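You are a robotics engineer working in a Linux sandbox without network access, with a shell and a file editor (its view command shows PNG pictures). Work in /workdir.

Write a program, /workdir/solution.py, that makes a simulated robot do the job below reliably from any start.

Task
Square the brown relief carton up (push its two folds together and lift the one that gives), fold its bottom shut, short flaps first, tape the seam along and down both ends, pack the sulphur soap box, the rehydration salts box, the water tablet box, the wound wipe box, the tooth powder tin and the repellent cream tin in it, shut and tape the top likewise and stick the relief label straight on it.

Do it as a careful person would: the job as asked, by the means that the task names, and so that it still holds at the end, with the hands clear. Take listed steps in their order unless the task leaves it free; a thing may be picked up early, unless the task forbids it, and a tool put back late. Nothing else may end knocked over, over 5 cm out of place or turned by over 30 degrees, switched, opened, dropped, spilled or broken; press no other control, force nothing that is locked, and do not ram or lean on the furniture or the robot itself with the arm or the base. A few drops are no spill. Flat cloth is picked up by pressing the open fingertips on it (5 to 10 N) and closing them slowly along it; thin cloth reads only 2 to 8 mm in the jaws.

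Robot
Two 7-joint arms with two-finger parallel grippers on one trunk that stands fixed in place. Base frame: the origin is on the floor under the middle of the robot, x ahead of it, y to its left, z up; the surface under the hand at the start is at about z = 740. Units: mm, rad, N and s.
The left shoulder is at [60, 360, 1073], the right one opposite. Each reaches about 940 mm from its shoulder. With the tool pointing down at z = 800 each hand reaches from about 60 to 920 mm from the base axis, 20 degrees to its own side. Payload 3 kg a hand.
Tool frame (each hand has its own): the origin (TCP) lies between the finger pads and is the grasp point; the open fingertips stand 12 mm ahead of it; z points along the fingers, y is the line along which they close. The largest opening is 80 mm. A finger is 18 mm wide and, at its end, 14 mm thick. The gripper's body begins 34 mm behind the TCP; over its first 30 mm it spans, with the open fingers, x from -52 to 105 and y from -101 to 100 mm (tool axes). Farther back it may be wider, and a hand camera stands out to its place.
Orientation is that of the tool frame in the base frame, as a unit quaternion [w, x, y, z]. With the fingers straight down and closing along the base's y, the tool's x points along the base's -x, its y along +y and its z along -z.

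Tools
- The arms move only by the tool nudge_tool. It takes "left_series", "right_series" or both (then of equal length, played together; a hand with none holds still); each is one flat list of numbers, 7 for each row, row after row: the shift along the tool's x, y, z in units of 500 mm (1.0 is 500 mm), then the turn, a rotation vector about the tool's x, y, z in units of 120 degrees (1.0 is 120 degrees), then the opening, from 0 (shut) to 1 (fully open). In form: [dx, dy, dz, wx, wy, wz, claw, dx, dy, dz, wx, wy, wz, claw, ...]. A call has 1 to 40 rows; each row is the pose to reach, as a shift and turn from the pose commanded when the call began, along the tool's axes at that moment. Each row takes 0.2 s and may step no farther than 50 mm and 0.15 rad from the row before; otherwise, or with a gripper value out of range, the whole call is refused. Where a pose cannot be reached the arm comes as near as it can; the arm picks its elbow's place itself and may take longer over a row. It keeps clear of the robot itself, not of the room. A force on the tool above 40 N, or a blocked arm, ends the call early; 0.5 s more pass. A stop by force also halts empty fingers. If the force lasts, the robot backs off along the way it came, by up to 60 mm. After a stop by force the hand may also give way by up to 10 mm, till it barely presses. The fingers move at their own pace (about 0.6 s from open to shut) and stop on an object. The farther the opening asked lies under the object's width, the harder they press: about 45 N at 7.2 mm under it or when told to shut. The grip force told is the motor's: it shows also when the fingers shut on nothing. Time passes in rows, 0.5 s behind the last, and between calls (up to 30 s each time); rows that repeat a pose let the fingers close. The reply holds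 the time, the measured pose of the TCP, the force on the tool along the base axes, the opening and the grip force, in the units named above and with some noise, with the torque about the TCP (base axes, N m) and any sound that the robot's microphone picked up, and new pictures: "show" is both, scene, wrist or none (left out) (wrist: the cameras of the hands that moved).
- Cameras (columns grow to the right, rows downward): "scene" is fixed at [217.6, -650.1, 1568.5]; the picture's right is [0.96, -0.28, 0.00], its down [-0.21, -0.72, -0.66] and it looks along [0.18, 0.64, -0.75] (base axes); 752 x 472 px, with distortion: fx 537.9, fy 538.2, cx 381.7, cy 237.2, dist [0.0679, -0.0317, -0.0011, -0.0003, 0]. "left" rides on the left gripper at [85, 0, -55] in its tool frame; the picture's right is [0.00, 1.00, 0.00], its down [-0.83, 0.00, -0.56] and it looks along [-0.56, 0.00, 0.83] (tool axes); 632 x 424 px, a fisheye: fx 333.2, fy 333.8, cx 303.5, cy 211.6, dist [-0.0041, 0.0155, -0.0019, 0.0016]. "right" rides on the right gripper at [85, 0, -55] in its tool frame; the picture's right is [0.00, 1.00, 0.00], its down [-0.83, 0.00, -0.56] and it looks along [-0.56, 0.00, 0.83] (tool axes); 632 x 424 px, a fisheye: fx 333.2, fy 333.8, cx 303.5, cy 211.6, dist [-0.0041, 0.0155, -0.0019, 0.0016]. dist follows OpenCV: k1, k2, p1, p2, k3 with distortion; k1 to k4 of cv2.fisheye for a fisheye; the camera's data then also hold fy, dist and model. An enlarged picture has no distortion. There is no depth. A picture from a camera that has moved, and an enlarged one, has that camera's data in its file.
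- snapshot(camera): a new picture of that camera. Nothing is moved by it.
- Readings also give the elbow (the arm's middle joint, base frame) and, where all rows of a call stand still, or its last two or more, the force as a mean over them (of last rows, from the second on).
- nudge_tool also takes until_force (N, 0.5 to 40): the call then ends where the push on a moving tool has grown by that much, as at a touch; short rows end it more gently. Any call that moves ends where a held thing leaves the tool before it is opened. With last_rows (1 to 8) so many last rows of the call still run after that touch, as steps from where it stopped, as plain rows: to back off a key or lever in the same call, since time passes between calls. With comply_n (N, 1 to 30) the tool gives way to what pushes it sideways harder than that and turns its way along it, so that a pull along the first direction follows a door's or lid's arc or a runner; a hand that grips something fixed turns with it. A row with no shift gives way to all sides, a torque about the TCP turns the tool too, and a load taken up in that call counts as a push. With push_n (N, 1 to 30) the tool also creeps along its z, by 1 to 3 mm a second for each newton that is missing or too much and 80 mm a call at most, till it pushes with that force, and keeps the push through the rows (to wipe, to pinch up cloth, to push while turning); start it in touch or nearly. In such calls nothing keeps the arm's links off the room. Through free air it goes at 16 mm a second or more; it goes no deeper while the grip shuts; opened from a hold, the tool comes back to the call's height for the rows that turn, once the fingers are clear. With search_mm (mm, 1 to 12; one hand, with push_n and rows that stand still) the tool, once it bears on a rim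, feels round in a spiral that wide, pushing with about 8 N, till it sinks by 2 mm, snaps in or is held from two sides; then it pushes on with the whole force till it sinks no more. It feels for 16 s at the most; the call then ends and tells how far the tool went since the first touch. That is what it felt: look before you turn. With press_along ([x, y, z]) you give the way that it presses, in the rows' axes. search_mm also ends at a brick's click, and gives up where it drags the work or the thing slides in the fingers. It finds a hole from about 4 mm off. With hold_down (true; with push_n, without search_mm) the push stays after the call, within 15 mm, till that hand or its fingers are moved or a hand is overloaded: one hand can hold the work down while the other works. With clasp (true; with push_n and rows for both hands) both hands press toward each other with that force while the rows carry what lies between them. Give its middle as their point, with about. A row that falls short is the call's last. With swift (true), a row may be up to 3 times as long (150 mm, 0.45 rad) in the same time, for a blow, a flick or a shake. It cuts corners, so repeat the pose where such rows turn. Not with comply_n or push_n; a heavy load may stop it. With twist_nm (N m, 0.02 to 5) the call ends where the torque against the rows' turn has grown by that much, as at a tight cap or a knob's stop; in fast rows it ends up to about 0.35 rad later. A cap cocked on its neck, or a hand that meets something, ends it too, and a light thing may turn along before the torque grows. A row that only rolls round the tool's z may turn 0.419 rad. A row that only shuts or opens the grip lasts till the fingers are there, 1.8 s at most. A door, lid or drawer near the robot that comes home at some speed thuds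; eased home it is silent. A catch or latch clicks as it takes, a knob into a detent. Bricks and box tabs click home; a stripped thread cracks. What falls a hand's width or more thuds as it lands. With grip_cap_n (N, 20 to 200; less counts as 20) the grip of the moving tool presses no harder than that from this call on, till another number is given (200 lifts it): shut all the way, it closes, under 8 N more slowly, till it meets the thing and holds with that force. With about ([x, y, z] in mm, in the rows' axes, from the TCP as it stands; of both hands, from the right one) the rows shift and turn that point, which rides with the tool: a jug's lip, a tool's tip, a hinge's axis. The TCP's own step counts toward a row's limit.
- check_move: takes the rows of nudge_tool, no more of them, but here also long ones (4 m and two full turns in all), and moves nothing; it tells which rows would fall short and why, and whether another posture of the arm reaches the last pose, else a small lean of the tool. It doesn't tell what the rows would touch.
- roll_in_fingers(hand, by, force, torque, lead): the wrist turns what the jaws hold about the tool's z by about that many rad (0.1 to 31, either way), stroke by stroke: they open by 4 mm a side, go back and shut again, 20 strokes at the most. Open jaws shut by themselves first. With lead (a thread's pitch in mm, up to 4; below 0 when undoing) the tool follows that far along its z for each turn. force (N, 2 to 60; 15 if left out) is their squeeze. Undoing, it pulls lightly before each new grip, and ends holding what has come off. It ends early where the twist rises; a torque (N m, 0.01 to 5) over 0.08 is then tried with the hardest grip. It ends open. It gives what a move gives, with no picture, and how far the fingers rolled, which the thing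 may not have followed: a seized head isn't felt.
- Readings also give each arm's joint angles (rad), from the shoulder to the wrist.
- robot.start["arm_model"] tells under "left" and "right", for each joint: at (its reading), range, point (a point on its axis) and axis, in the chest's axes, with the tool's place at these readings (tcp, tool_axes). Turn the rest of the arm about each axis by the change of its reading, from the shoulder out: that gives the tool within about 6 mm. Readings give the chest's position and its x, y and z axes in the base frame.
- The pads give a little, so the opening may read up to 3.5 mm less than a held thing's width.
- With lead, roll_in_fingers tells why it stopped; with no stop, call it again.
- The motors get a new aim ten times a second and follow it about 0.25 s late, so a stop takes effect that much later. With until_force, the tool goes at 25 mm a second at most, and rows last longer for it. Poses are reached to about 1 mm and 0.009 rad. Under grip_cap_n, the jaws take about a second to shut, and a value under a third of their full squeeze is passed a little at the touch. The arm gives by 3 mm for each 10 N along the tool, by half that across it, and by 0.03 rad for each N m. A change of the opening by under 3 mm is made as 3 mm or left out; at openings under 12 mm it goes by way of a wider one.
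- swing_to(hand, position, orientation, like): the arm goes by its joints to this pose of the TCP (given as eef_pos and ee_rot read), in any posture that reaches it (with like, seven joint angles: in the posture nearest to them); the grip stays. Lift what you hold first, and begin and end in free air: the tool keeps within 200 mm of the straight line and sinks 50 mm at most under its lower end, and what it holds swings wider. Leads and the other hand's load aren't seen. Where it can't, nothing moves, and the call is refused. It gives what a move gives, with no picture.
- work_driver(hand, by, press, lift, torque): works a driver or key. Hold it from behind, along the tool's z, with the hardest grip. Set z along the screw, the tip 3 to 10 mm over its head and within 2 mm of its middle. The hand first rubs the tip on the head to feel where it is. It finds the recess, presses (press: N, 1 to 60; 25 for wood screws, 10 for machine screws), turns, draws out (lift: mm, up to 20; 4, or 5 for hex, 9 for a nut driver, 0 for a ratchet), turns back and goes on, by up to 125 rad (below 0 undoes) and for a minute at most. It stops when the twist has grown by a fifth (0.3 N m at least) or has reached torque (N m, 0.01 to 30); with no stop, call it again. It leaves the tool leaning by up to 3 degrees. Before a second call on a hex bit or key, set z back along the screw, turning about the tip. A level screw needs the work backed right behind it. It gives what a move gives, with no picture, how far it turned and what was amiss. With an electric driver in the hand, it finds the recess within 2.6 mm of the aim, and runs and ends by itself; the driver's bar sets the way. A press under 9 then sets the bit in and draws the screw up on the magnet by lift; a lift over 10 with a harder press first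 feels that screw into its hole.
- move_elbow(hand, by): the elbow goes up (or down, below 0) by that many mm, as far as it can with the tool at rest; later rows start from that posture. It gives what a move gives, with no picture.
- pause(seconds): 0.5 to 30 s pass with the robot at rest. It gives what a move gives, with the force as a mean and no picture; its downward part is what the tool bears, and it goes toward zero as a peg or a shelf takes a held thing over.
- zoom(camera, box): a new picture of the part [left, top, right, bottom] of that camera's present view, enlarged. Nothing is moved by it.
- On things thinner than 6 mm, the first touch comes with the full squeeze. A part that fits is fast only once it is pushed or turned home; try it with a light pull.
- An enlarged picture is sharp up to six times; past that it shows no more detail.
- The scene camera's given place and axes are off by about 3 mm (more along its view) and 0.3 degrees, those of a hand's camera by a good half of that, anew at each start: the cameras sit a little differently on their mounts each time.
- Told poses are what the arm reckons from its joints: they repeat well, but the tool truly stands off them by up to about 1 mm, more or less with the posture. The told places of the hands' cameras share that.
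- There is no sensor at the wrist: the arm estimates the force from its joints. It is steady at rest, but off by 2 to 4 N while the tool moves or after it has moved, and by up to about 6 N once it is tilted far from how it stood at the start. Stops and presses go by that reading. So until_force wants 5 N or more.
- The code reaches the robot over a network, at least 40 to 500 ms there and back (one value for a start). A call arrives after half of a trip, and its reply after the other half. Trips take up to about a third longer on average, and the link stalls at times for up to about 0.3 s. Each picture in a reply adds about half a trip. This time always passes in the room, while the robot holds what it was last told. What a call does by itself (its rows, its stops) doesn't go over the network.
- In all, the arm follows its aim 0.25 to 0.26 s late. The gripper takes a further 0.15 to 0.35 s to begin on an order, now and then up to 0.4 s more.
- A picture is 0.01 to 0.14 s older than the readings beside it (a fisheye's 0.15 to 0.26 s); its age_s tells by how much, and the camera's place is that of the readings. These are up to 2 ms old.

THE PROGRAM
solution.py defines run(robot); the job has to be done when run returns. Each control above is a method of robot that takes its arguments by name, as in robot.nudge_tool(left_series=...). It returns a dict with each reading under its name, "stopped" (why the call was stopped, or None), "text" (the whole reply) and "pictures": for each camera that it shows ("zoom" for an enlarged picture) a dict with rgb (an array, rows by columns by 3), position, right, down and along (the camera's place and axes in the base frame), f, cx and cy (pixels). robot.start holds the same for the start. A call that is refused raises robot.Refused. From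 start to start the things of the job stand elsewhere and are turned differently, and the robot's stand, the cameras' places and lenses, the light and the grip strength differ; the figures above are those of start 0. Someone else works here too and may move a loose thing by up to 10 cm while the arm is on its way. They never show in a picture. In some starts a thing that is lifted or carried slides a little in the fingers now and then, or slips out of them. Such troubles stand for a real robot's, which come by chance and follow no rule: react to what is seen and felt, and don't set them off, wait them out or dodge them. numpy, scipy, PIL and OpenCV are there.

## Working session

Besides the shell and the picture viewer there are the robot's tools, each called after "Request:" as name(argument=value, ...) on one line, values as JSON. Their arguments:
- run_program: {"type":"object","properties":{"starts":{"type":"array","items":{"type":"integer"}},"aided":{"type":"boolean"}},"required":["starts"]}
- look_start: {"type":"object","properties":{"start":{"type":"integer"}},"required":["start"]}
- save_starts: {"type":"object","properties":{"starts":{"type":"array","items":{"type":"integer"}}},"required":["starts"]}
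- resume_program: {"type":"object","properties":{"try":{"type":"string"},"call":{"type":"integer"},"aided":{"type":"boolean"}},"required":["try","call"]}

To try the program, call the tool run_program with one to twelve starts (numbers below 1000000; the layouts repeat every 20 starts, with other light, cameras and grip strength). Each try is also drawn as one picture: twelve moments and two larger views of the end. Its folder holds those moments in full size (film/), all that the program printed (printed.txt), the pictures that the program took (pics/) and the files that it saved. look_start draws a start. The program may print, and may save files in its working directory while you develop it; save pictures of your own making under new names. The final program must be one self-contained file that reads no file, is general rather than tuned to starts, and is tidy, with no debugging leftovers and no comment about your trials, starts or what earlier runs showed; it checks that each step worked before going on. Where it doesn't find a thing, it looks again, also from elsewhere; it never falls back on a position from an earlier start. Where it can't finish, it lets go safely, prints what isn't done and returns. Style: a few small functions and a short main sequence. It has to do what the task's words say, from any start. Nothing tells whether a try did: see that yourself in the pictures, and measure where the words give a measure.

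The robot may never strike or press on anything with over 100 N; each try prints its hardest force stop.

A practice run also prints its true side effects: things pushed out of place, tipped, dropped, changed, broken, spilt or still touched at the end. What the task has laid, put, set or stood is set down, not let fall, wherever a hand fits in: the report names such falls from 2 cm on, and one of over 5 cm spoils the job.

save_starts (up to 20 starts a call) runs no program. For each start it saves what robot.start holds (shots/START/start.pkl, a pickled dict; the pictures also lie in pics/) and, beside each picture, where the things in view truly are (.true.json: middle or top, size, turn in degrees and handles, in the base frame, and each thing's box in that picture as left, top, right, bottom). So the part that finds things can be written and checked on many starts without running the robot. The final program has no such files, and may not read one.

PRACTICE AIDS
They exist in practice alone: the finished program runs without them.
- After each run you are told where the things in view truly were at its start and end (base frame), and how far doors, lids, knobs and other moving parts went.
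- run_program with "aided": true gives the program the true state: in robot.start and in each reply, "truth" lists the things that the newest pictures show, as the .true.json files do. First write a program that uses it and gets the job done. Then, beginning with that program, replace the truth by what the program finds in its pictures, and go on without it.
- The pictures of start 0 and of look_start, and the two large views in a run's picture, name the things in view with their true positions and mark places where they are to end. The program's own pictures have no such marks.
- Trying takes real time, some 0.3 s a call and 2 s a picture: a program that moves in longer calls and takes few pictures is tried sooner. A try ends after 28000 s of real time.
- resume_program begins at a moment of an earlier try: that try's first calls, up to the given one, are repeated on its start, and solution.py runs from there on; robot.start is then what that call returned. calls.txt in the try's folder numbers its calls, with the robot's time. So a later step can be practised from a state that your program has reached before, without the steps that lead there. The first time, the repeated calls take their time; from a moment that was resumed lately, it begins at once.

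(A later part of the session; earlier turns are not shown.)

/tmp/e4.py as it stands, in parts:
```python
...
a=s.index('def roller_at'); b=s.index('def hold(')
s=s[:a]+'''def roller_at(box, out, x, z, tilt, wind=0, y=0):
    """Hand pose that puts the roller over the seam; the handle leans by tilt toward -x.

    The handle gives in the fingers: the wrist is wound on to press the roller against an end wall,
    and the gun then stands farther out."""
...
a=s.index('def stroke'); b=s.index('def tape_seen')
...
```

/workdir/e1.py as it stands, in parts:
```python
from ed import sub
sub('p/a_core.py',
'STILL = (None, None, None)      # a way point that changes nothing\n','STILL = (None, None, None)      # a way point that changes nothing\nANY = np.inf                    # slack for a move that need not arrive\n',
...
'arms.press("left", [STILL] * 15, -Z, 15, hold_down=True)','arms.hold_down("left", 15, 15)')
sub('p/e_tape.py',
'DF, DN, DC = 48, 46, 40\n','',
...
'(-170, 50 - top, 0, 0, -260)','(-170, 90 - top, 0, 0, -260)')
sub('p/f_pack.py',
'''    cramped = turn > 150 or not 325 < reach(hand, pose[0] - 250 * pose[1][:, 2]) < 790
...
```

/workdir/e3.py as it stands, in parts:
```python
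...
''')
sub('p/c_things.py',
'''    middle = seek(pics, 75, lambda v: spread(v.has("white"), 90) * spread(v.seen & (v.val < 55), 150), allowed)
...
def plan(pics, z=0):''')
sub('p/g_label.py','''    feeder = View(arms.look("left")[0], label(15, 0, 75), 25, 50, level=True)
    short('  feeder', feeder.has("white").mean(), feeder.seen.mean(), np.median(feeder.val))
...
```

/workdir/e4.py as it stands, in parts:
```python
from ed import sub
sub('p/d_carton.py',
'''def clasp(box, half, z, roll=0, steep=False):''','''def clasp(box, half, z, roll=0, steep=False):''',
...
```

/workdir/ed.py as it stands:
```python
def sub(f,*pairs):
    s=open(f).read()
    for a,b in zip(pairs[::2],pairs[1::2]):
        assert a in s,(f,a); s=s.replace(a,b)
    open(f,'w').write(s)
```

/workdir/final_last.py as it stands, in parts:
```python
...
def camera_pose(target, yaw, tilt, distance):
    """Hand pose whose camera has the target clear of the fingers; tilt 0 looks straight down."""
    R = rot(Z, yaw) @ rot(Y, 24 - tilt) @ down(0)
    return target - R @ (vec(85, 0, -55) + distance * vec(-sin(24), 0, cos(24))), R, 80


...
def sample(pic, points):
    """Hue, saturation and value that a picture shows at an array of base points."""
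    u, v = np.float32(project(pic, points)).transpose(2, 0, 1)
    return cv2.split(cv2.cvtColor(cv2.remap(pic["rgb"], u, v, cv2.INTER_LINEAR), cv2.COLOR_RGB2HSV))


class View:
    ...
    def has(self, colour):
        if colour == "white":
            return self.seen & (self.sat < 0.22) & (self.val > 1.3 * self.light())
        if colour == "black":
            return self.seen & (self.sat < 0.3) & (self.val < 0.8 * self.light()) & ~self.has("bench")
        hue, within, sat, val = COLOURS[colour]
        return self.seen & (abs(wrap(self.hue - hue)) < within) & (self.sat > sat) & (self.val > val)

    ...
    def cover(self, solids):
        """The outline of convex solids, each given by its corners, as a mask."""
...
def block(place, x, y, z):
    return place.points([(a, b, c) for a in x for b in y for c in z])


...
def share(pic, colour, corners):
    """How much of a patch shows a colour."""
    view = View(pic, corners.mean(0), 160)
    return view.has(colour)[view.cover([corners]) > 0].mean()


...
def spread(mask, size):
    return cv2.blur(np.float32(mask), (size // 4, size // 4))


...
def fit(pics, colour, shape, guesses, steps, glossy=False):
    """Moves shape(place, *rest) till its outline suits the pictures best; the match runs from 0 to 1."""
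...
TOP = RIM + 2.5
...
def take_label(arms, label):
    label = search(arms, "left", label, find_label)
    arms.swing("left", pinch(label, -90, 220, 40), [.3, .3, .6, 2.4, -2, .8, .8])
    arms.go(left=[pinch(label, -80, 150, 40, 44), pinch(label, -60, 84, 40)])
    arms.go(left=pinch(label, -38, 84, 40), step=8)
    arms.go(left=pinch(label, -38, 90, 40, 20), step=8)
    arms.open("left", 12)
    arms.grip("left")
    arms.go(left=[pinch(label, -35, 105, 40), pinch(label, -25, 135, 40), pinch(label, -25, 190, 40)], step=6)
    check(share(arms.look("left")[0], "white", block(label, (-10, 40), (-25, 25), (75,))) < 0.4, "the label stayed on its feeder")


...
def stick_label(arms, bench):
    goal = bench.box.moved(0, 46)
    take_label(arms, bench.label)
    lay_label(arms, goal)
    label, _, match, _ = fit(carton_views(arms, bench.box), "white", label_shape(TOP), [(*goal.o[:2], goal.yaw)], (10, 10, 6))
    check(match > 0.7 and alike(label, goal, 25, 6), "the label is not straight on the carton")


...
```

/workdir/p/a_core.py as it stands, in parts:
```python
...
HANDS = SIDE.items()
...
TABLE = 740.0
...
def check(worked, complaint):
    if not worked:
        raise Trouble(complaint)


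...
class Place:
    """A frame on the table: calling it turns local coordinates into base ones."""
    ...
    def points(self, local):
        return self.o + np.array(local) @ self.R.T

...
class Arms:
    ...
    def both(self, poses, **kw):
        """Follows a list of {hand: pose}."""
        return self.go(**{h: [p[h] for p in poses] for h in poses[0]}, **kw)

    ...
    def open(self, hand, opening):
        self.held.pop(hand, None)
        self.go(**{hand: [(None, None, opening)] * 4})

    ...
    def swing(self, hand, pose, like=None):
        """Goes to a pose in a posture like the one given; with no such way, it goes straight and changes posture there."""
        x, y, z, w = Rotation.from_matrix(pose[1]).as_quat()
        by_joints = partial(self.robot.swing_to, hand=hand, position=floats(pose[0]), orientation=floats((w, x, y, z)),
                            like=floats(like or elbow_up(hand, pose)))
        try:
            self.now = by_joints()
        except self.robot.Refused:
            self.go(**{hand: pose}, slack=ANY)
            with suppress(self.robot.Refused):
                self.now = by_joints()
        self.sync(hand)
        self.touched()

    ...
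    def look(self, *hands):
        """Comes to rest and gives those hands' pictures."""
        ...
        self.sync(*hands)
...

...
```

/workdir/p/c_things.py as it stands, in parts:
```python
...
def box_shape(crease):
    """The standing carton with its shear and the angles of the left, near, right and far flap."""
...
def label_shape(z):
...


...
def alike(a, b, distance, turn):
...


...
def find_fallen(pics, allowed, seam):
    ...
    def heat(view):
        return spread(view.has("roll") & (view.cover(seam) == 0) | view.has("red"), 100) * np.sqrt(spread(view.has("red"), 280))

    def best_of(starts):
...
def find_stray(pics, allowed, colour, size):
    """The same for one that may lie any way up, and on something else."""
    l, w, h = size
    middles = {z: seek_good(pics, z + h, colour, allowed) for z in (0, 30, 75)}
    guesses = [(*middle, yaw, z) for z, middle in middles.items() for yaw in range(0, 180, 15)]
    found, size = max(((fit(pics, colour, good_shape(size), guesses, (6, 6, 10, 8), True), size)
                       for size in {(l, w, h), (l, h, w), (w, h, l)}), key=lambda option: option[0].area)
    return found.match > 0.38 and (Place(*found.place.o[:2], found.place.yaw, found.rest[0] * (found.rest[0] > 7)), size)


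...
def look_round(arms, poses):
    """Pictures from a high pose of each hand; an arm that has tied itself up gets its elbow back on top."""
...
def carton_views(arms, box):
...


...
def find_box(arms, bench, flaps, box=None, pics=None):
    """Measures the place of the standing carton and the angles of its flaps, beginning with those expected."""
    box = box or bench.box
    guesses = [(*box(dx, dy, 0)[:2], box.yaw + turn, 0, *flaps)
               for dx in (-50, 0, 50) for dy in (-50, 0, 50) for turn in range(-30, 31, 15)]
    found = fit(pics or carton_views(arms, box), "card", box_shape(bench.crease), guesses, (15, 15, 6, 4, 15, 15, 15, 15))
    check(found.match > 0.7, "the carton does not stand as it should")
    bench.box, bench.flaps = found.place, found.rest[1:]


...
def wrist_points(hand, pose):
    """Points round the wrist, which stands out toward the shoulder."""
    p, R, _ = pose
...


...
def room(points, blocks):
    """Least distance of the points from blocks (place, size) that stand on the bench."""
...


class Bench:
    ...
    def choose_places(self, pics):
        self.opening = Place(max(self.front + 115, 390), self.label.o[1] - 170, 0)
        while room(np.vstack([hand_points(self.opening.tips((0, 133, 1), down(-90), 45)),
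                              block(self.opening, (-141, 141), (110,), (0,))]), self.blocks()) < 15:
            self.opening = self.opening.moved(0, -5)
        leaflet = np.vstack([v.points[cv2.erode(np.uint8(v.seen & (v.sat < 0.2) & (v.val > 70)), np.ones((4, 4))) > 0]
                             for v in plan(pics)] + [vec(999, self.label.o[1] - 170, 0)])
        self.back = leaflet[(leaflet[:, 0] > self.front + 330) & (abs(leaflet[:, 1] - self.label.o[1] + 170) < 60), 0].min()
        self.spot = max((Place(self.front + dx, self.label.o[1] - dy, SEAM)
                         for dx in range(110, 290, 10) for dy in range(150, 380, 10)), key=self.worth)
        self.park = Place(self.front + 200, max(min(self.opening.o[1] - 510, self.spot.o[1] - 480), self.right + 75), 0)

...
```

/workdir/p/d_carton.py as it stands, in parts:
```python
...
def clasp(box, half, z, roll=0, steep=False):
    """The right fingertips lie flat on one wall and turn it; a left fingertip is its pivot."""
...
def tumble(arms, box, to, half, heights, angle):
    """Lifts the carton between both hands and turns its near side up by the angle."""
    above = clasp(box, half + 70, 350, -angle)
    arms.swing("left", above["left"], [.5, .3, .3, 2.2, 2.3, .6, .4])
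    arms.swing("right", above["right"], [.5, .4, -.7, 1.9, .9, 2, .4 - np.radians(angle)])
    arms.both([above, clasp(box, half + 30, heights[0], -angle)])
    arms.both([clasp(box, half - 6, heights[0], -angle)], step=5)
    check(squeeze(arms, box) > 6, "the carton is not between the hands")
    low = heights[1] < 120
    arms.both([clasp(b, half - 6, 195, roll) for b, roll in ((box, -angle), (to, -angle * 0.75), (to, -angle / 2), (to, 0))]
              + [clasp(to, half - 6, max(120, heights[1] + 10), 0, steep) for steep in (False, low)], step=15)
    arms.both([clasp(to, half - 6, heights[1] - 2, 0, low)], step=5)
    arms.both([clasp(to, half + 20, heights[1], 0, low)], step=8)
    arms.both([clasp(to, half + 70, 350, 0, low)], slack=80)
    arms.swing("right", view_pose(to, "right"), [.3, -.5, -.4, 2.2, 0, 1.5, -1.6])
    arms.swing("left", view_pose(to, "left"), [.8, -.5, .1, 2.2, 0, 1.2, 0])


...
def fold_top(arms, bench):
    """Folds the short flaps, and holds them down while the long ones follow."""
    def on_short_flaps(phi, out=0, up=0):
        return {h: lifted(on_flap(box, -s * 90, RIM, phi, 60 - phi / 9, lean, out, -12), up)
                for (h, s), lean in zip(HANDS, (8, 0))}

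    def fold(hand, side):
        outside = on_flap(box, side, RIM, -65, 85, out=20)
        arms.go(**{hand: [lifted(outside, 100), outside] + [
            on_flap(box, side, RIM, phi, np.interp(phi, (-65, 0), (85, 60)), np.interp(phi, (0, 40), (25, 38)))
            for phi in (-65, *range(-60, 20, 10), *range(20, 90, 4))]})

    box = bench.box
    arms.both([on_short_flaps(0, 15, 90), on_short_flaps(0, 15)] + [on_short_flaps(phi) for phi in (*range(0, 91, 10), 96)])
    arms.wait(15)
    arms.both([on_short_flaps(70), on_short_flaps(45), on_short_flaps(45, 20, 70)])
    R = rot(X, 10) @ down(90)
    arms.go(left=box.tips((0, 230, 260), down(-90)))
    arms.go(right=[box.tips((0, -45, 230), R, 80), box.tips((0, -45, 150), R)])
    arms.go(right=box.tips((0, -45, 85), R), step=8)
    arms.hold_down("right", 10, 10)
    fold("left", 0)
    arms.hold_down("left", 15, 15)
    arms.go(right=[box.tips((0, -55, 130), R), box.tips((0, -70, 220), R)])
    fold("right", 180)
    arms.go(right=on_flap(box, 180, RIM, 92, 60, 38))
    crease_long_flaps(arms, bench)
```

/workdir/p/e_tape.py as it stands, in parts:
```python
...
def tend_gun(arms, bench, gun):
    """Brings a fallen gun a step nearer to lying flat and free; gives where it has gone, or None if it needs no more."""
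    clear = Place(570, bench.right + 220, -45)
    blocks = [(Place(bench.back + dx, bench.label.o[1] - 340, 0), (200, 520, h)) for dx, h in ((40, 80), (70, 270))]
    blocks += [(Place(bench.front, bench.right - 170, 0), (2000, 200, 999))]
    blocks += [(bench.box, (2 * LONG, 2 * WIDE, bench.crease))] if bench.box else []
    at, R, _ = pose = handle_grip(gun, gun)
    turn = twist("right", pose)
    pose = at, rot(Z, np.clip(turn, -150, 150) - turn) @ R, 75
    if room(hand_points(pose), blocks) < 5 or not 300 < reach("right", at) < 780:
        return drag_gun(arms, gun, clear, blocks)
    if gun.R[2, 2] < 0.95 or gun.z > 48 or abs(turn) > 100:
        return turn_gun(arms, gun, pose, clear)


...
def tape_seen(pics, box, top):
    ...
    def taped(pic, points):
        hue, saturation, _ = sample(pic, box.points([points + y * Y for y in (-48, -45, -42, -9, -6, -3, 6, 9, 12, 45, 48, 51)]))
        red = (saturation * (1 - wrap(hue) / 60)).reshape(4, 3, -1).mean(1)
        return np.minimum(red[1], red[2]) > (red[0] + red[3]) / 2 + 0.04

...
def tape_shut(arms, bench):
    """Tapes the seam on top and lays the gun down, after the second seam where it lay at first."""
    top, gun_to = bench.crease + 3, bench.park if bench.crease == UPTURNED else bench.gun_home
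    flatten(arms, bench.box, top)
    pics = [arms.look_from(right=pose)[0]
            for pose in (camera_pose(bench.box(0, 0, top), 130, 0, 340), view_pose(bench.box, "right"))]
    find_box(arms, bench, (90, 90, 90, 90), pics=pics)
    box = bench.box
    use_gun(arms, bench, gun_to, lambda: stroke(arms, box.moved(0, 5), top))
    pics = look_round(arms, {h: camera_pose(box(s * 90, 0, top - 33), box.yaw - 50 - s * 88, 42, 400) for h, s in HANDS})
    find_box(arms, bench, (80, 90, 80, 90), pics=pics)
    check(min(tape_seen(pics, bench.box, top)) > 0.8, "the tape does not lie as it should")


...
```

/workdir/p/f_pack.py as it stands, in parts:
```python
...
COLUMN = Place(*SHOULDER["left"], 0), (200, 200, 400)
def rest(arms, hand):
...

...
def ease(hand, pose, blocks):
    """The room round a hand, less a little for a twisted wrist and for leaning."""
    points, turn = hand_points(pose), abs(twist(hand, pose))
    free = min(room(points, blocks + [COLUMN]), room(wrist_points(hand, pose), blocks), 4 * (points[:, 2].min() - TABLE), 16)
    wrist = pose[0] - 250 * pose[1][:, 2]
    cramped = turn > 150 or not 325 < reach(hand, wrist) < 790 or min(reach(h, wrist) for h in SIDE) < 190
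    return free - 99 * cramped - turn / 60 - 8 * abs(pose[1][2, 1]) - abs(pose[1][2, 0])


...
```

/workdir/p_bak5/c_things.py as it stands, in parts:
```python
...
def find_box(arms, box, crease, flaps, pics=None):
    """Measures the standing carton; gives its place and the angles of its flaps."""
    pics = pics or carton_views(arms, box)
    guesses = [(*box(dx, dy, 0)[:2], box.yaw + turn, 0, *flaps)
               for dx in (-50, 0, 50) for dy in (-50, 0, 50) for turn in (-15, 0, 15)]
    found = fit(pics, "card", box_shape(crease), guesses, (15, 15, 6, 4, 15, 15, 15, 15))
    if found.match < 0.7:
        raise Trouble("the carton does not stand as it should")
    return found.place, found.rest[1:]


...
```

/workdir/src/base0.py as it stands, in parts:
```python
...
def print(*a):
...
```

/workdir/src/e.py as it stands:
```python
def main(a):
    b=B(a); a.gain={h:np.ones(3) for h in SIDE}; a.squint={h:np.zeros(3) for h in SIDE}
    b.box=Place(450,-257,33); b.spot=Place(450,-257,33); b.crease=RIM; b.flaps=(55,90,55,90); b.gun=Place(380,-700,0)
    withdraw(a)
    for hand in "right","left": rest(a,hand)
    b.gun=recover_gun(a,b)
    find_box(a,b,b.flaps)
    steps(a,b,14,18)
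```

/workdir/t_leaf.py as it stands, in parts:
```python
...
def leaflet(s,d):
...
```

```bash
cd /workdir; python3 - <<'E'
from ed import sub
sub('p/a_core.py','''"""Goes to a pose in a posture like the one given; with no such way, it goes straight and changes posture there."""''',
'''"""Goes to a pose in a posture like the one given; if it must, it goes straight and changes posture there."""''')
sub('p/c_things.py','''        return spread(view.has("roll") & (view.cover(seam) == 0) | view.has("red"), 100) * np.sqrt(spread(view.has("red"), 280))
''','''        red = view.has("red")
        return spread(view.has("roll") & (view.cover(seam) == 0) | red, 100) * np.sqrt(spread(red, 280))
''',
'''    return found.match > 0.38 and (Place(*found.place.o[:2], found.place.yaw, found.rest[0] * (found.rest[0] > 7)), size)
''','''    z = found.rest[0] if found.rest[0] > 7 else 0
    return found.match > 0.38 and (Place(*found.place.o[:2], found.place.yaw, z), size)
''',
'''    found = fit(pics or carton_views(arms, box), "card", box_shape(bench.crease), guesses, (15, 15, 6, 4, 15, 15, 15, 15))
''','''    pics = pics or carton_views(arms, box)
    found = fit(pics, "card", box_shape(bench.crease), guesses, (15, 15, 6, 4, 15, 15, 15, 15))
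''',
'''        self.back = leaflet[(leaflet[:, 0] > self.front + 330) & (abs(leaflet[:, 1] - self.label.o[1] + 170) < 60), 0].min()
''','''        x, y, _ = leaflet.T
        self.back = x[(x > self.front + 330) & (abs(y - self.label.o[1] + 170) < 60)].min()
''')
sub('p/d_carton.py','''    arms.both([clasp(b, half - 6, 195, roll) for b, roll in ((box, -angle), (to, -angle * 0.75), (to, -angle / 2), (to, 0))]
''','''    arms.both([clasp(b, half - 6, 195, -angle * part) for b, part in ((box, 1), (to, 0.75), (to, 0.5), (to, 0))]
''',
'''    arms.both([on_short_flaps(0, 15, 90), on_short_flaps(0, 15)] + [on_short_flaps(phi) for phi in (*range(0, 91, 10), 96)])
''','''    arms.both([on_short_flaps(0, 15, 90), on_short_flaps(0, 15), *map(on_short_flaps, (*range(0, 91, 10), 96))])
''')
sub('p/e_tape.py','''"""Brings a fallen gun a step nearer to lying flat and free; gives where it has gone, or None if it needs no more."""''',
'''"""Brings a fallen gun a step nearer to lying flat and free; gives where it has gone, or None if it lies so."""''',
'''        hue, saturation, _ = sample(pic, box.points([points + y * Y for y in (-48, -45, -42, -9, -6, -3, 6, 9, 12, 45, 48, 51)]))
''','''        lines = [points + y * Y for y in (-48, -45, -42, -9, -6, -3, 6, 9, 12, 45, 48, 51)]
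        hue, saturation, _ = sample(pic, box.points(lines))
''',
'''    pics = look_round(arms, {h: camera_pose(box(s * 90, 0, top - 33), box.yaw - 50 - s * 88, 42, 400) for h, s in HANDS})
''','''    ends = {h: camera_pose(box(s * 90, 0, top - 33), box.yaw - 50 - s * 88, 42, 400) for h, s in HANDS}
    pics = look_round(arms, ends)
''')
sub('p/f_pack.py','''    free = min(room(points, blocks + [COLUMN]), room(wrist_points(hand, pose), blocks), 4 * (points[:, 2].min() - TABLE), 16)
''','''    free = min(room(points, blocks + [COLUMN]), room(wrist_points(hand, pose), blocks),
               4 * (points[:, 2].min() - TABLE), 16)
''')
sub('p/g_label.py','''    check(share(arms.look("left")[0], "white", block(label, (-10, 40), (-25, 25), (75,))) < 0.4, "the label stayed on its feeder")
''','''    white = share(arms.look("left")[0], "white", block(label, (-10, 40), (-25, 25), (75,)))
    check(white < 0.4, "the label stayed on its feeder")
''',
'''    label, _, match, _ = fit(carton_views(arms, bench.box), "white", label_shape(TOP), [(*goal.o[:2], goal.yaw)], (10, 10, 6))
    check(match > 0.7 and alike(label, goal, 25, 6), "the label is not straight on the carton")
''','''    found = fit(carton_views(arms, bench.box), "white", label_shape(TOP), [(*goal.o[:2], goal.yaw)], (10, 10, 6))
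    check(found.match > 0.7 and alike(found.place, goal, 25, 6), "the label is not straight on the carton")
''')
E
awk 'length>120 {print FILENAME":"FNR": "$0}' p/[a-y]_*.py
cat > unused.py <<'E'
import ast,re,sys
s=open('final_last.py').read(); t=ast.parse(s)
names=set()
for n in ast.walk(t):
    if isinstance(n,(ast.FunctionDef,ast.ClassDef)): names.add(n.name)
    if isinstance(n,ast.Name) and isinstance(n.ctx,ast.Store): names.add(n.id)
    if isinstance(n,ast.alias): names.add(n.asname or n.name)
    if isinstance(n,ast.Attribute) and isinstance(n.ctx,ast.Store): names.add(n.attr)
for n in sorted(names):
    if len(re.findall(r'\b'+n+r'\b',s))<2: print('once',n)
for f in ast.walk(t):
    if isinstance(f,ast.FunctionDef):
        st={n.id for n in ast.walk(f) if isinstance(n,ast.Name) and isinstance(n.ctx,ast.Store)}|{a.arg for a in f.args.args}
        ld={n.id for n in ast.walk(f) if isinstance(n,ast.Name) and isinstance(n.ctx,ast.Load)}
        if st-ld-{'_'}: print(f.name,st-ld-{'_'})
E
./final.sh; python3 unused.py; cp src/full.py src/e.py; ./mk.sh 0 0
```

```text
1551 solution.py
once __call__
once run
```

Request:
run_program(starts=[41,49,70,52,55,56,57,58,60,67,44,45], aided=true)

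```text
start 41: the program ran to its end; ended at 38 s after 21 calls; force stops 0; side effects: none; picture: runs/143_start41/film.png
truly, at the start (base frame, mm): brown relief carton middle [435.0, -172.0, 742.0], turned -69.0 degrees; sulphur soap box middle [281.0, 138.0, 754.0], turned 87.0 degrees; brown relief carton inside top [398.0, -186.0, 838.0], turned -69.0 degrees; rehydration salts box middle [449.0, 249.0, 756.0], turned 94.0 degrees; water tablet box middle [356.0, 186.0, 752.0], turned -82.0 degrees; wound wipe box middle [327.0, 39.0, 755.0], turned -167.0 degrees; tooth powder tin middle [361.0, 314.0, 757.0], turned -125.0 degrees; repellent cream tin middle [643.0, 242.0, 754.0], turned 112.0 degrees; relief label middle [453.0, 59.0, 815.0], turned -82.0 degrees; brown relief carton left wall middle [430.0, -158.0, 749.0], turned to 2.0 degrees (shut 90.0, open 0.0); brown relief carton back wall middle [505.0, -349.0, 752.0], turned to 178.0 degrees (shut 90.0, open 0.0); brown relief carton left top flap middle [513.0, -125.0, 749.0], turned to 0.0 degrees (shut 90.0, open 0.0); brown relief carton front top flap middle [522.0, -138.0, 742.0], turned to 0.0 degrees (shut 90.0, open 0.0); brown relief carton back top flap middle [592.0, -314.0, 752.0], turned to 0.0 degrees (shut 90.0, open 0.0); brown relief carton left bottom flap middle [346.0, -191.0, 749.0], turned to 0.0 degrees (shut 90.0, open 0.0); brown relief carton front bottom flap middle [348.0, -206.0, 742.0], turned to 0.0 degrees (shut 90.0, open 0.0)
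truly, at the end (base frame, mm): brown relief carton middle [435.0, -172.0, 742.0], turned -69.0 degrees; sulphur soap box middle [281.0, 138.0, 754.0], turned 87.0 degrees; brown relief carton inside top [398.0, -186.0, 838.0], turned -69.0 degrees; rehydration salts box middle [449.0, 249.0, 756.0], turned 94.0 degrees; water tablet box middle [356.0, 186.0, 752.0], turned -82.0 degrees; wound wipe box middle [327.0, 39.0, 755.0], turned -167.0 degrees; tooth powder tin middle [361.0, 314.0, 757.0], turned -125.0 degrees; repellent cream tin middle [643.0, 242.0, 754.0], turned 112.0 degrees; relief label middle [453.0, 59.0, 815.0], turned -82.0 degrees; red tape gun middle [428.0, -589.0, 769.0], turned 7.0 degrees
truly, parts that move: brown relief carton left wall turns from 90 (shut) to 0 (open) degrees: 2 at the start, 2 to 2 on the way, 2 at the end; brown relief carton back wall turns from 90 (shut) to 0 (open) degrees: 178 at the start, 178 to 178 on the way, 178 at the end; brown relief carton left top flap turns from 90 (shut) to 0 (open) degrees: 0 at the start, 0 to 0 on the way, 0 at the end; brown relief carton front top flap turns from 90 (shut) to 0 (open) degrees: 0 at the start, 0 to 0 on the way, 0 at the end; brown relief carton back top flap turns from 90 (shut) to 0 (open) degrees: 0 at the start, 0 to 0 on the way, 0 at the end; brown relief carton left bottom flap turns from 90 (shut) to 0 (open) degrees: 0 at the start, 0 to 0 on the way, 0 at the end; brown relief carton front bottom flap turns from 90 (shut) to 0 (open) degrees: 0 at the start, 0 to 0 on the way, 0 at the end; brown relief carton back bottom flap turns from 90 (shut) to 0 (open) degrees: 0 at the start, 0 to 0 on the way, 0 at the end
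  return _methods._mean(a, axis=axis, dtype=dtype,
  ret = um.true_divide(
solution.py:1621: RuntimeWarning: invalid value encountered in cast
  im=np.uint8(np.clip(cv2.cvtColor(cv2.merge([v.hue,v.sat,v.val]),cv2.COLOR_HSV2BGR),0,255))

start 49: the program ran to its end; ended at 1163 s after 432 calls; force stops 0; side effects: none; picture: runs/143_start49/film.png
truly, at the start (base frame, mm): brown relief carton middle [503.0, -135.0, 742.0], turned -90.0 degrees; sulphur soap box middle [462.0, 265.0, 754.0], turned 143.0 degrees; brown relief carton inside top [463.0, -135.0, 838.0], turned -90.0 degrees; rehydration salts box middle [531.0, 170.0, 756.0], turned 7.0 degrees; water tablet box middle [424.0, 130.0, 752.0], turned -120.0 degrees; wound wipe box middle [452.0, 12.0, 755.0], turned 3.0 degrees; tooth powder tin middle [566.0, 250.0, 757.0], turned 28.0 degrees; repellent cream tin middle [664.0, 230.0, 754.0], turned -23.0 degrees; relief label middle [616.0, 66.0, 815.0], turned -90.0 degrees; label feeder middle [644.0, 66.0, 777.0], turned -90.0 degrees; brown relief carton left top flap middle [593.0, -120.0, 749.0], turned to 0.0 degrees (shut 90.0, open 0.0); brown relief carton left wall middle [503.0, -120.0, 749.0], turned to 2.0 degrees (shut 90.0, open 0.0); brown relief carton front top flap middle [597.0, -135.0, 742.0], turned to 0.0 degrees (shut 90.0, open 0.0); brown relief carton back top flap middle [597.0, -325.0, 752.0], turned to 0.0 degrees (shut 90.0, open 0.0); brown relief carton back wall middle [503.0, -325.0, 752.0], turned to 178.0 degrees (shut 90.0, open 0.0); brown relief carton left bottom flap middle [413.0, -120.0, 749.0], turned to 0.0 degrees (shut 90.0, open 0.0)
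truly, at the end (base frame, mm): brown relief carton middle [519.0, -145.0, 787.0], turned -23.0 degrees; relief label middle [501.0, -195.0, 835.0], turned -113.0 degrees; brown relief carton back top flap middle [459.0, -278.0, 833.0], turned to 89.9 degrees (shut 90.0, open 0.0); brown relief carton left top flap middle [421.0, -210.0, 829.0], turned to 89.9 degrees (shut 90.0, open 0.0); brown relief carton front top flap middle [500.0, -190.0, 833.0], turned to 90.2 degrees (shut 90.0, open 0.0); brown relief carton right top flap middle [539.0, -258.0, 829.0], turned to 89.9 degrees (shut 90.0, open 0.0)
truly, parts that move: brown relief carton left top flap turns from 90 (shut) to 0 (open) degrees: 0 at the start, 0 to 102.4 on the way, 89.9 at the end; brown relief carton left wall turns from 90 (shut) to 0 (open) degrees: 2 at the start, 2 to 135 on the way, 91 at the end; brown relief carton front top flap turns from 90 (shut) to 0 (open) degrees: 0 at the start, -99.7 to 90.7 on the way, 90.2 at the end; brown relief carton back top flap turns from 90 (shut) to 0 (open) degrees: 0 at the start, -99.3 to 90.3 on the way, 89.9 at the end; brown relief carton back wall turns from 90 (shut) to 0 (open) degrees: 178 at the start, 45 to 178 on the way, 89 at the end; brown relief carton left bottom flap turns from 90 (shut) to 0 (open) degrees: 0 at the start, 0 to 145.9 on the way, 89.8 at the end; brown relief carton back bottom flap turns from 90 (shut) to 0 (open) degrees: 0 at the start, 0 to 90.3 on the way, 90 at the end; brown relief carton right bottom flap turns from 90 (shut) to 0 (open) degrees: -0 at the start, -0 to 146.2 on the way, 89.8 at the end

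start 70: the program ran to its end; ended at 1139 s after 396 calls; force stops 0; side effects: none; picture: runs/143_start70/film.png
truly, at the start (base frame, mm): brown relief carton middle [463.0, -233.0, 742.0], turned -61.0 degrees; sulphur soap box middle [334.0, -41.0, 754.0], turned 179.0 degrees; brown relief carton inside top [428.0, -253.0, 838.0], turned -61.0 degrees; rehydration salts box middle [566.0, 240.0, 756.0], turned 114.0 degrees; water tablet box middle [351.0, 184.0, 752.0], turned 132.0 degrees; wound wipe box middle [458.0, 172.0, 755.0], turned -92.0 degrees; tooth powder tin middle [400.0, 43.0, 757.0], turned -89.0 degrees; repellent cream tin middle [672.0, 155.0, 754.0], turned 103.0 degrees; relief label middle [586.0, 12.0, 815.0], turned -82.0 degrees; label feeder middle [613.0, 16.0, 777.0], turned -82.0 degrees; brown relief carton back wall middle [555.0, -399.0, 752.0], turned to 178.0 degrees (shut 90.0, open 0.0); brown relief carton left wall middle [455.0, -220.0, 749.0], turned to 2.0 degrees (shut 90.0, open 0.0); brown relief carton back bottom flap middle [473.0, -445.0, 752.0], turned to 0.0 degrees (shut 90.0, open 0.0); brown relief carton left bottom flap middle [377.0, -264.0, 749.0], turned to 0.0 degrees (shut 90.0, open 0.0); brown relief carton back top flap middle [637.0, -353.0, 752.0], turned to 0.0 degrees (shut 90.0, open 0.0); brown relief carton front bottom flap middle [381.0, -279.0, 742.0], turned to 0.0 degrees (shut 90.0, open 0.0)
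truly, at the end (base frame, mm): brown relief carton middle [489.0, -168.0, 787.0], turned -22.0 degrees; relief label middle [472.0, -216.0, 835.0], turned -112.0 degrees; brown relief carton back top flap middle [435.0, -303.0, 833.0], turned to 89.9 degrees (shut 90.0, open 0.0); brown relief carton left top flap middle [394.0, -233.0, 829.0], turned to 89.9 degrees (shut 90.0, open 0.0); brown relief carton front top flap middle [471.0, -213.0, 833.0], turned to 90.2 degrees (shut 90.0, open 0.0); brown relief carton right top flap middle [512.0, -282.0, 829.0], turned to 89.9 degrees (shut 90.0, open 0.0)
truly, parts that move: brown relief carton back wall turns from 90 (shut) to 0 (open) degrees: 178 at the start, 45 to 178 on the way, 90.5 at the end; brown relief carton left wall turns from 90 (shut) to 0 (open) degrees: 2 at the start, 2 to 135 on the way, 89.5 at the end; brown relief carton back bottom flap turns from 90 (shut) to 0 (open) degrees: 0 at the start, 0 to 90.3 on the way, 90 at the end; brown relief carton left bottom flap turns from 90 (shut) to 0 (open) degrees: 0 at the start, 0 to 148.1 on the way, 89.8 at the end; brown relief carton back top flap turns from 90 (shut) to 0 (open) degrees: 0 at the start, -99.1 to 90.3 on the way, 89.9 at the end; brown relief carton front bottom flap turns from 90 (shut) to 0 (open) degrees: 0 at the start, -0.2 to 90.3 on the way, 90 at the end; brown relief carton right bottom flap turns from 90 (shut) to 0 (open) degrees: -0 at the start, -0 to 144.5 on the way, 89.8 at the end; brown relief carton left top flap turns from 90 (shut) to 0 (open) degrees: 0 at the start, 0 to 102.8 on the way, 89.9 at the end

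start 52: the program ran to its end; ended at 974 s after 396 calls; force stops 0; side effects: none; picture: runs/143_start52/film.png
truly, at the start (base frame, mm): brown relief carton middle [436.0, -162.0, 742.0], turned -105.0 degrees; sulphur soap box middle [505.0, 200.0, 754.0], turned 8.0 degrees; brown relief carton inside top [398.0, -152.0, 838.0], turned -105.0 degrees; rehydration salts box middle [337.0, 178.0, 756.0], turned -80.0 degrees; water tablet box middle [254.0, 208.0, 752.0], turned 110.0 degrees; wound wipe box middle [309.0, 57.0, 755.0], turned -45.0 degrees; tooth powder tin middle [648.0, 190.0, 757.0], turned -63.0 degrees; repellent cream tin middle [421.0, 210.0, 754.0], turned -178.0 degrees; relief label middle [508.0, 59.0, 815.0], turned -88.0 degrees; label feeder middle [536.0, 60.0, 777.0], turned -88.0 degrees; brown relief carton left top flap middle [527.0, -170.0, 749.0], turned to 0.0 degrees (shut 90.0, open 0.0); carton leaflet middle [772.0, -321.0, 873.0], turned -101.0 degrees; brown relief carton front top flap middle [527.0, -186.0, 742.0], turned to 0.0 degrees (shut 90.0, open 0.0); brown relief carton left wall middle [440.0, -147.0, 749.0], turned to 2.0 degrees (shut 90.0, open 0.0); brown relief carton back top flap middle [478.0, -369.0, 752.0], turned to 0.0 degrees (shut 90.0, open 0.0); brown relief carton right top flap middle [471.0, -383.0, 745.0], turned to -0.0 degrees (shut 90.0, open 0.0)
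truly, at the end (base frame, mm): brown relief carton middle [479.0, -163.0, 787.0], turned -23.0 degrees; relief label middle [464.0, -212.0, 835.0], turned -112.0 degrees; brown relief carton left top flap middle [384.0, -228.0, 829.0], turned to 89.9 degrees (shut 90.0, open 0.0); brown relief carton back top flap middle [425.0, -298.0, 833.0], turned to 90.0 degrees (shut 90.0, open 0.0); brown relief carton front top flap middle [461.0, -208.0, 833.0], turned to 90.2 degrees (shut 90.0, open 0.0); brown relief carton right top flap middle [501.0, -278.0, 829.0], turned to 89.9 degrees (shut 90.0, open 0.0)
truly, parts that move: brown relief carton left top flap turns from 90 (shut) to 0 (open) degrees: 0 at the start, 0 to 100.8 on the way, 89.9 at the end; brown relief carton front top flap turns from 90 (shut) to 0 (open) degrees: 0 at the start, -100.1 to 90.7 on the way, 90.2 at the end; brown relief carton left wall turns from 90 (shut) to 0 (open) degrees: 2 at the start, 2 to 133.6 on the way, 89.4 at the end; brown relief carton back top flap turns from 90 (shut) to 0 (open) degrees: 0 at the start, -98.7 to 90.3 on the way, 90 at the end; brown relief carton right top flap turns from 90 (shut) to 0 (open) degrees: -0 at the start, -0 to 101.9 on the way, 89.9 at the end; brown relief carton back wall turns from 90 (shut) to 0 (open) degrees: 178 at the start, 46.4 to 178 on the way, 90.6 at the end; brown relief carton right wall turns from 90 (shut) to 0 (open) degrees: 2 at the start, 2 to 133.6 on the way, 89.4 at the end; brown relief carton back bottom flap turns from 90 (shut) to 0 (open) degrees: 0 at the start, 0 to 90.3 on the way, 90 at the end

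start 55: the program ran to its end; ended at 1098 s after 407 calls; force stops 0; side effects: none; picture: runs/143_start55/film.png
truly, at the start (base frame, mm): brown relief carton middle [530.0, -264.0, 742.0], turned -79.0 degrees; sulphur soap box middle [396.0, -104.0, 754.0], turned -109.0 degrees; brown relief carton inside top [491.0, -271.0, 838.0], turned -79.0 degrees; rehydration salts box middle [766.0, 114.0, 756.0], turned 64.0 degrees; water tablet box middle [514.0, 139.0, 752.0], turned -55.0 degrees; wound wipe box middle [490.0, -61.0, 755.0], turned -99.0 degrees; tooth powder tin middle [489.0, 224.0, 757.0], turned -6.0 degrees; repellent cream tin middle [605.0, 232.0, 754.0], turned 2.0 degrees; relief label middle [626.0, -37.0, 815.0], turned -90.0 degrees; brown relief carton left bottom flap middle [439.0, -265.0, 749.0], turned to 0.0 degrees (shut 90.0, open 0.0); brown relief carton front bottom flap middle [438.0, -281.0, 742.0], turned to 0.0 degrees (shut 90.0, open 0.0); brown relief carton left wall middle [527.0, -249.0, 749.0], turned to 2.0 degrees (shut 90.0, open 0.0); brown relief carton back bottom flap middle [473.0, -468.0, 752.0], turned to 0.0 degrees (shut 90.0, open 0.0); brown relief carton back wall middle [565.0, -450.0, 752.0], turned to 178.0 degrees (shut 90.0, open 0.0); brown relief carton right bottom flap middle [479.0, -482.0, 745.0], turned to -0.0 degrees (shut 90.0, open 0.0); brown relief carton left top flap middle [615.0, -232.0, 749.0], turned to 0.0 degrees (shut 90.0, open 0.0)
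truly, at the end (base frame, mm): brown relief carton middle [490.0, -179.0, 787.0], turned -23.0 degrees; relief label middle [476.0, -229.0, 835.0], turned -114.0 degrees; brown relief carton back top flap middle [431.0, -312.0, 833.0], turned to 89.9 degrees (shut 90.0, open 0.0); brown relief carton left top flap middle [392.0, -243.0, 829.0], turned to 89.9 degrees (shut 90.0, open 0.0); brown relief carton front top flap middle [471.0, -223.0, 833.0], turned to 90.2 degrees (shut 90.0, open 0.0); brown relief carton right top flap middle [510.0, -292.0, 829.0], turned to 89.9 degrees (shut 90.0, open 0.0)
truly, parts that move: brown relief carton left bottom flap turns from 90 (shut) to 0 (open) degrees: 0 at the start, 0 to 146.7 on the way, 89.8 at the end; brown relief carton front bottom flap turns from 90 (shut) to 0 (open) degrees: 0 at the start, -0.2 to 90.3 on the way, 90 at the end; brown relief carton left wall turns from 90 (shut) to 0 (open) degrees: 2 at the start, 2 to 135 on the way, 90.3 at the end; brown relief carton back bottom flap turns from 90 (shut) to 0 (open) degrees: 0 at the start, 0 to 90.3 on the way, 90 at the end; brown relief carton back wall turns from 90 (shut) to 0 (open) degrees: 178 at the start, 45 to 178 on the way, 89.7 at the end; brown relief carton right bottom flap turns from 90 (shut) to 0 (open) degrees: -0 at the start, -0 to 146 on the way, 89.8 at the end; brown relief carton left top flap turns from 90 (shut) to 0 (open) degrees: 0 at the start, 0 to 101.4 on the way, 89.9 at the end; brown relief carton right wall turns from 90 (shut) to 0 (open) degrees: 2 at the start, 2 to 135 on the way, 90.3 at the end

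start 56: the program ran to its end; ended at 1040 s after 398 calls; force stops 0; side effects: none; picture: runs/143_start56/film.png
truly, at the start (base frame, mm): brown relief carton middle [643.0, -76.0, 742.0], turned -95.0 degrees; sulphur soap box middle [534.0, 99.0, 754.0], turned -11.0 degrees; brown relief carton inside top [604.0, -73.0, 838.0], turned -95.0 degrees; rehydration salts box middle [445.0, 315.0, 756.0], turned 152.0 degrees; water tablet box middle [413.0, 216.0, 752.0], turned -117.0 degrees; wound wipe box middle [596.0, 334.0, 755.0], turned -140.0 degrees; tooth powder tin middle [714.0, 231.0, 757.0], turned -91.0 degrees; repellent cream tin middle [731.0, 310.0, 754.0], turned -135.0 degrees; relief label middle [666.0, 116.0, 815.0], turned -90.0 degrees; brown relief carton left wall middle [645.0, -61.0, 749.0], turned to 2.0 degrees (shut 90.0, open 0.0); brown relief carton left bottom flap middle [555.0, -53.0, 749.0], turned to 0.0 degrees (shut 90.0, open 0.0); brown relief carton front bottom flap middle [550.0, -67.0, 742.0], turned to 0.0 degrees (shut 90.0, open 0.0); brown relief carton left top flap middle [734.0, -70.0, 749.0], turned to 0.0 degrees (shut 90.0, open 0.0); brown relief carton front top flap middle [737.0, -85.0, 742.0], turned to 0.0 degrees (shut 90.0, open 0.0); brown relief carton back wall middle [626.0, -265.0, 752.0], turned to 178.0 degrees (shut 90.0, open 0.0); brown relief carton back bottom flap middle [532.0, -256.0, 752.0], turned to 0.0 degrees (shut 90.0, open 0.0)
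truly, at the end (base frame, mm): brown relief carton middle [532.0, -108.0, 787.0], turned -23.0 degrees; relief label middle [517.0, -157.0, 835.0], turned -113.0 degrees; brown relief carton back top flap middle [472.0, -241.0, 833.0], turned to 89.9 degrees (shut 90.0, open 0.0); brown relief carton left top flap middle [434.0, -173.0, 829.0], turned to 89.9 degrees (shut 90.0, open 0.0); brown relief carton front top flap middle [514.0, -153.0, 833.0], turned to 90.2 degrees (shut 90.0, open 0.0); brown relief carton right top flap middle [552.0, -221.0, 829.0], turned to 89.9 degrees (shut 90.0, open 0.0)
truly, parts that move: brown relief carton left wall turns from 90 (shut) to 0 (open) degrees: 2 at the start, 2 to 135 on the way, 91.1 at the end; brown relief carton left bottom flap turns from 90 (shut) to 0 (open) degrees: 0 at the start, 0 to 146.3 on the way, 89.8 at the end; brown relief carton front bottom flap turns from 90 (shut) to 0 (open) degrees: 0 at the start, -0.2 to 90.3 on the way, 90 at the end; brown relief carton left top flap turns from 90 (shut) to 0 (open) degrees: 0 at the start, 0 to 99.7 on the way, 89.9 at the end; brown relief carton front top flap turns from 90 (shut) to 0 (open) degrees: 0 at the start, -99.1 to 90.6 on the way, 90.2 at the end; brown relief carton back wall turns from 90 (shut) to 0 (open) degrees: 178 at the start, 45 to 178 on the way, 88.9 at the end; brown relief carton back bottom flap turns from 90 (shut) to 0 (open) degrees: 0 at the start, 0 to 90.3 on the way, 90 at the end; brown relief carton right bottom flap turns from 90 (shut) to 0 (open) degrees: -0 at the start, -0 to 146 on the way, 89.8 at the end

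start 57: the program ran to its end; ended at 1007 s after 393 calls; force stops 0; side effects: none; picture: runs/143_start57/film.png
truly, at the start (base frame, mm): brown relief carton middle [387.0, -175.0, 742.0], turned -90.0 degrees; sulphur soap box middle [297.0, 211.0, 754.0], turned -5.0 degrees; brown relief carton inside top [347.0, -175.0, 838.0], turned -90.0 degrees; rehydration salts box middle [501.0, 220.0, 756.0], turned -17.0 degrees; water tablet box middle [307.0, 50.0, 752.0], turned -115.0 degrees; wound wipe box middle [411.0, 142.0, 755.0], turned 71.0 degrees; tooth powder tin middle [292.0, 140.0, 757.0], turned -169.0 degrees; repellent cream tin middle [548.0, 134.0, 754.0], turned -90.0 degrees; relief label middle [516.0, 16.0, 815.0], turned -90.0 degrees; carton leaflet middle [757.0, -280.0, 873.0], turned -90.0 degrees; brown relief carton left top flap middle [477.0, -160.0, 749.0], turned to 0.0 degrees (shut 90.0, open 0.0); brown relief carton front top flap middle [480.0, -175.0, 742.0], turned to 0.0 degrees (shut 90.0, open 0.0); label feeder middle [544.0, 16.0, 777.0], turned -90.0 degrees; brown relief carton back top flap middle [480.0, -365.0, 752.0], turned to 0.0 degrees (shut 90.0, open 0.0); brown relief carton right top flap middle [476.0, -380.0, 745.0], turned to -0.0 degrees (shut 90.0, open 0.0); brown relief carton left wall middle [387.0, -160.0, 749.0], turned to 2.0 degrees (shut 90.0, open 0.0)
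truly, at the end (base frame, mm): brown relief carton middle [482.0, -174.0, 787.0], turned -23.0 degrees; relief label middle [516.0, 16.0, 815.0], turned -90.0 degrees; brown relief carton back wall middle [406.0, -352.0, 787.0], turned to 89.6 degrees (shut 90.0, open 0.0); brown relief carton back top flap middle [424.0, -308.0, 833.0], turned to 90.1 degrees (shut 90.0, open 0.0); brown relief carton left top flap middle [385.0, -239.0, 829.0], turned to 90.0 degrees (shut 90.0, open 0.0); brown relief carton left wall middle [341.0, -220.0, 787.0], turned to 90.4 degrees (shut 90.0, open 0.0); brown relief carton back bottom flap middle [424.0, -308.0, 742.0], turned to 90.0 degrees (shut 90.0, open 0.0); brown relief carton right top flap middle [503.0, -287.0, 829.0], turned to 90.0 degrees (shut 90.0, open 0.0); brown relief carton front top flap middle [464.0, -218.0, 833.0], turned to 90.2 degrees (shut 90.0, open 0.0); brown relief carton right wall middle [547.0, -306.0, 787.0], turned to 90.4 degrees (shut 90.0, open 0.0); red tape gun middle [433.0, -603.0, 769.0], turned 2.0 degrees; carton leaflet middle [757.0, -280.0, 873.0], turned -90.0 degrees; label feeder middle [544.0, 16.0, 777.0], turned -90.0 degrees
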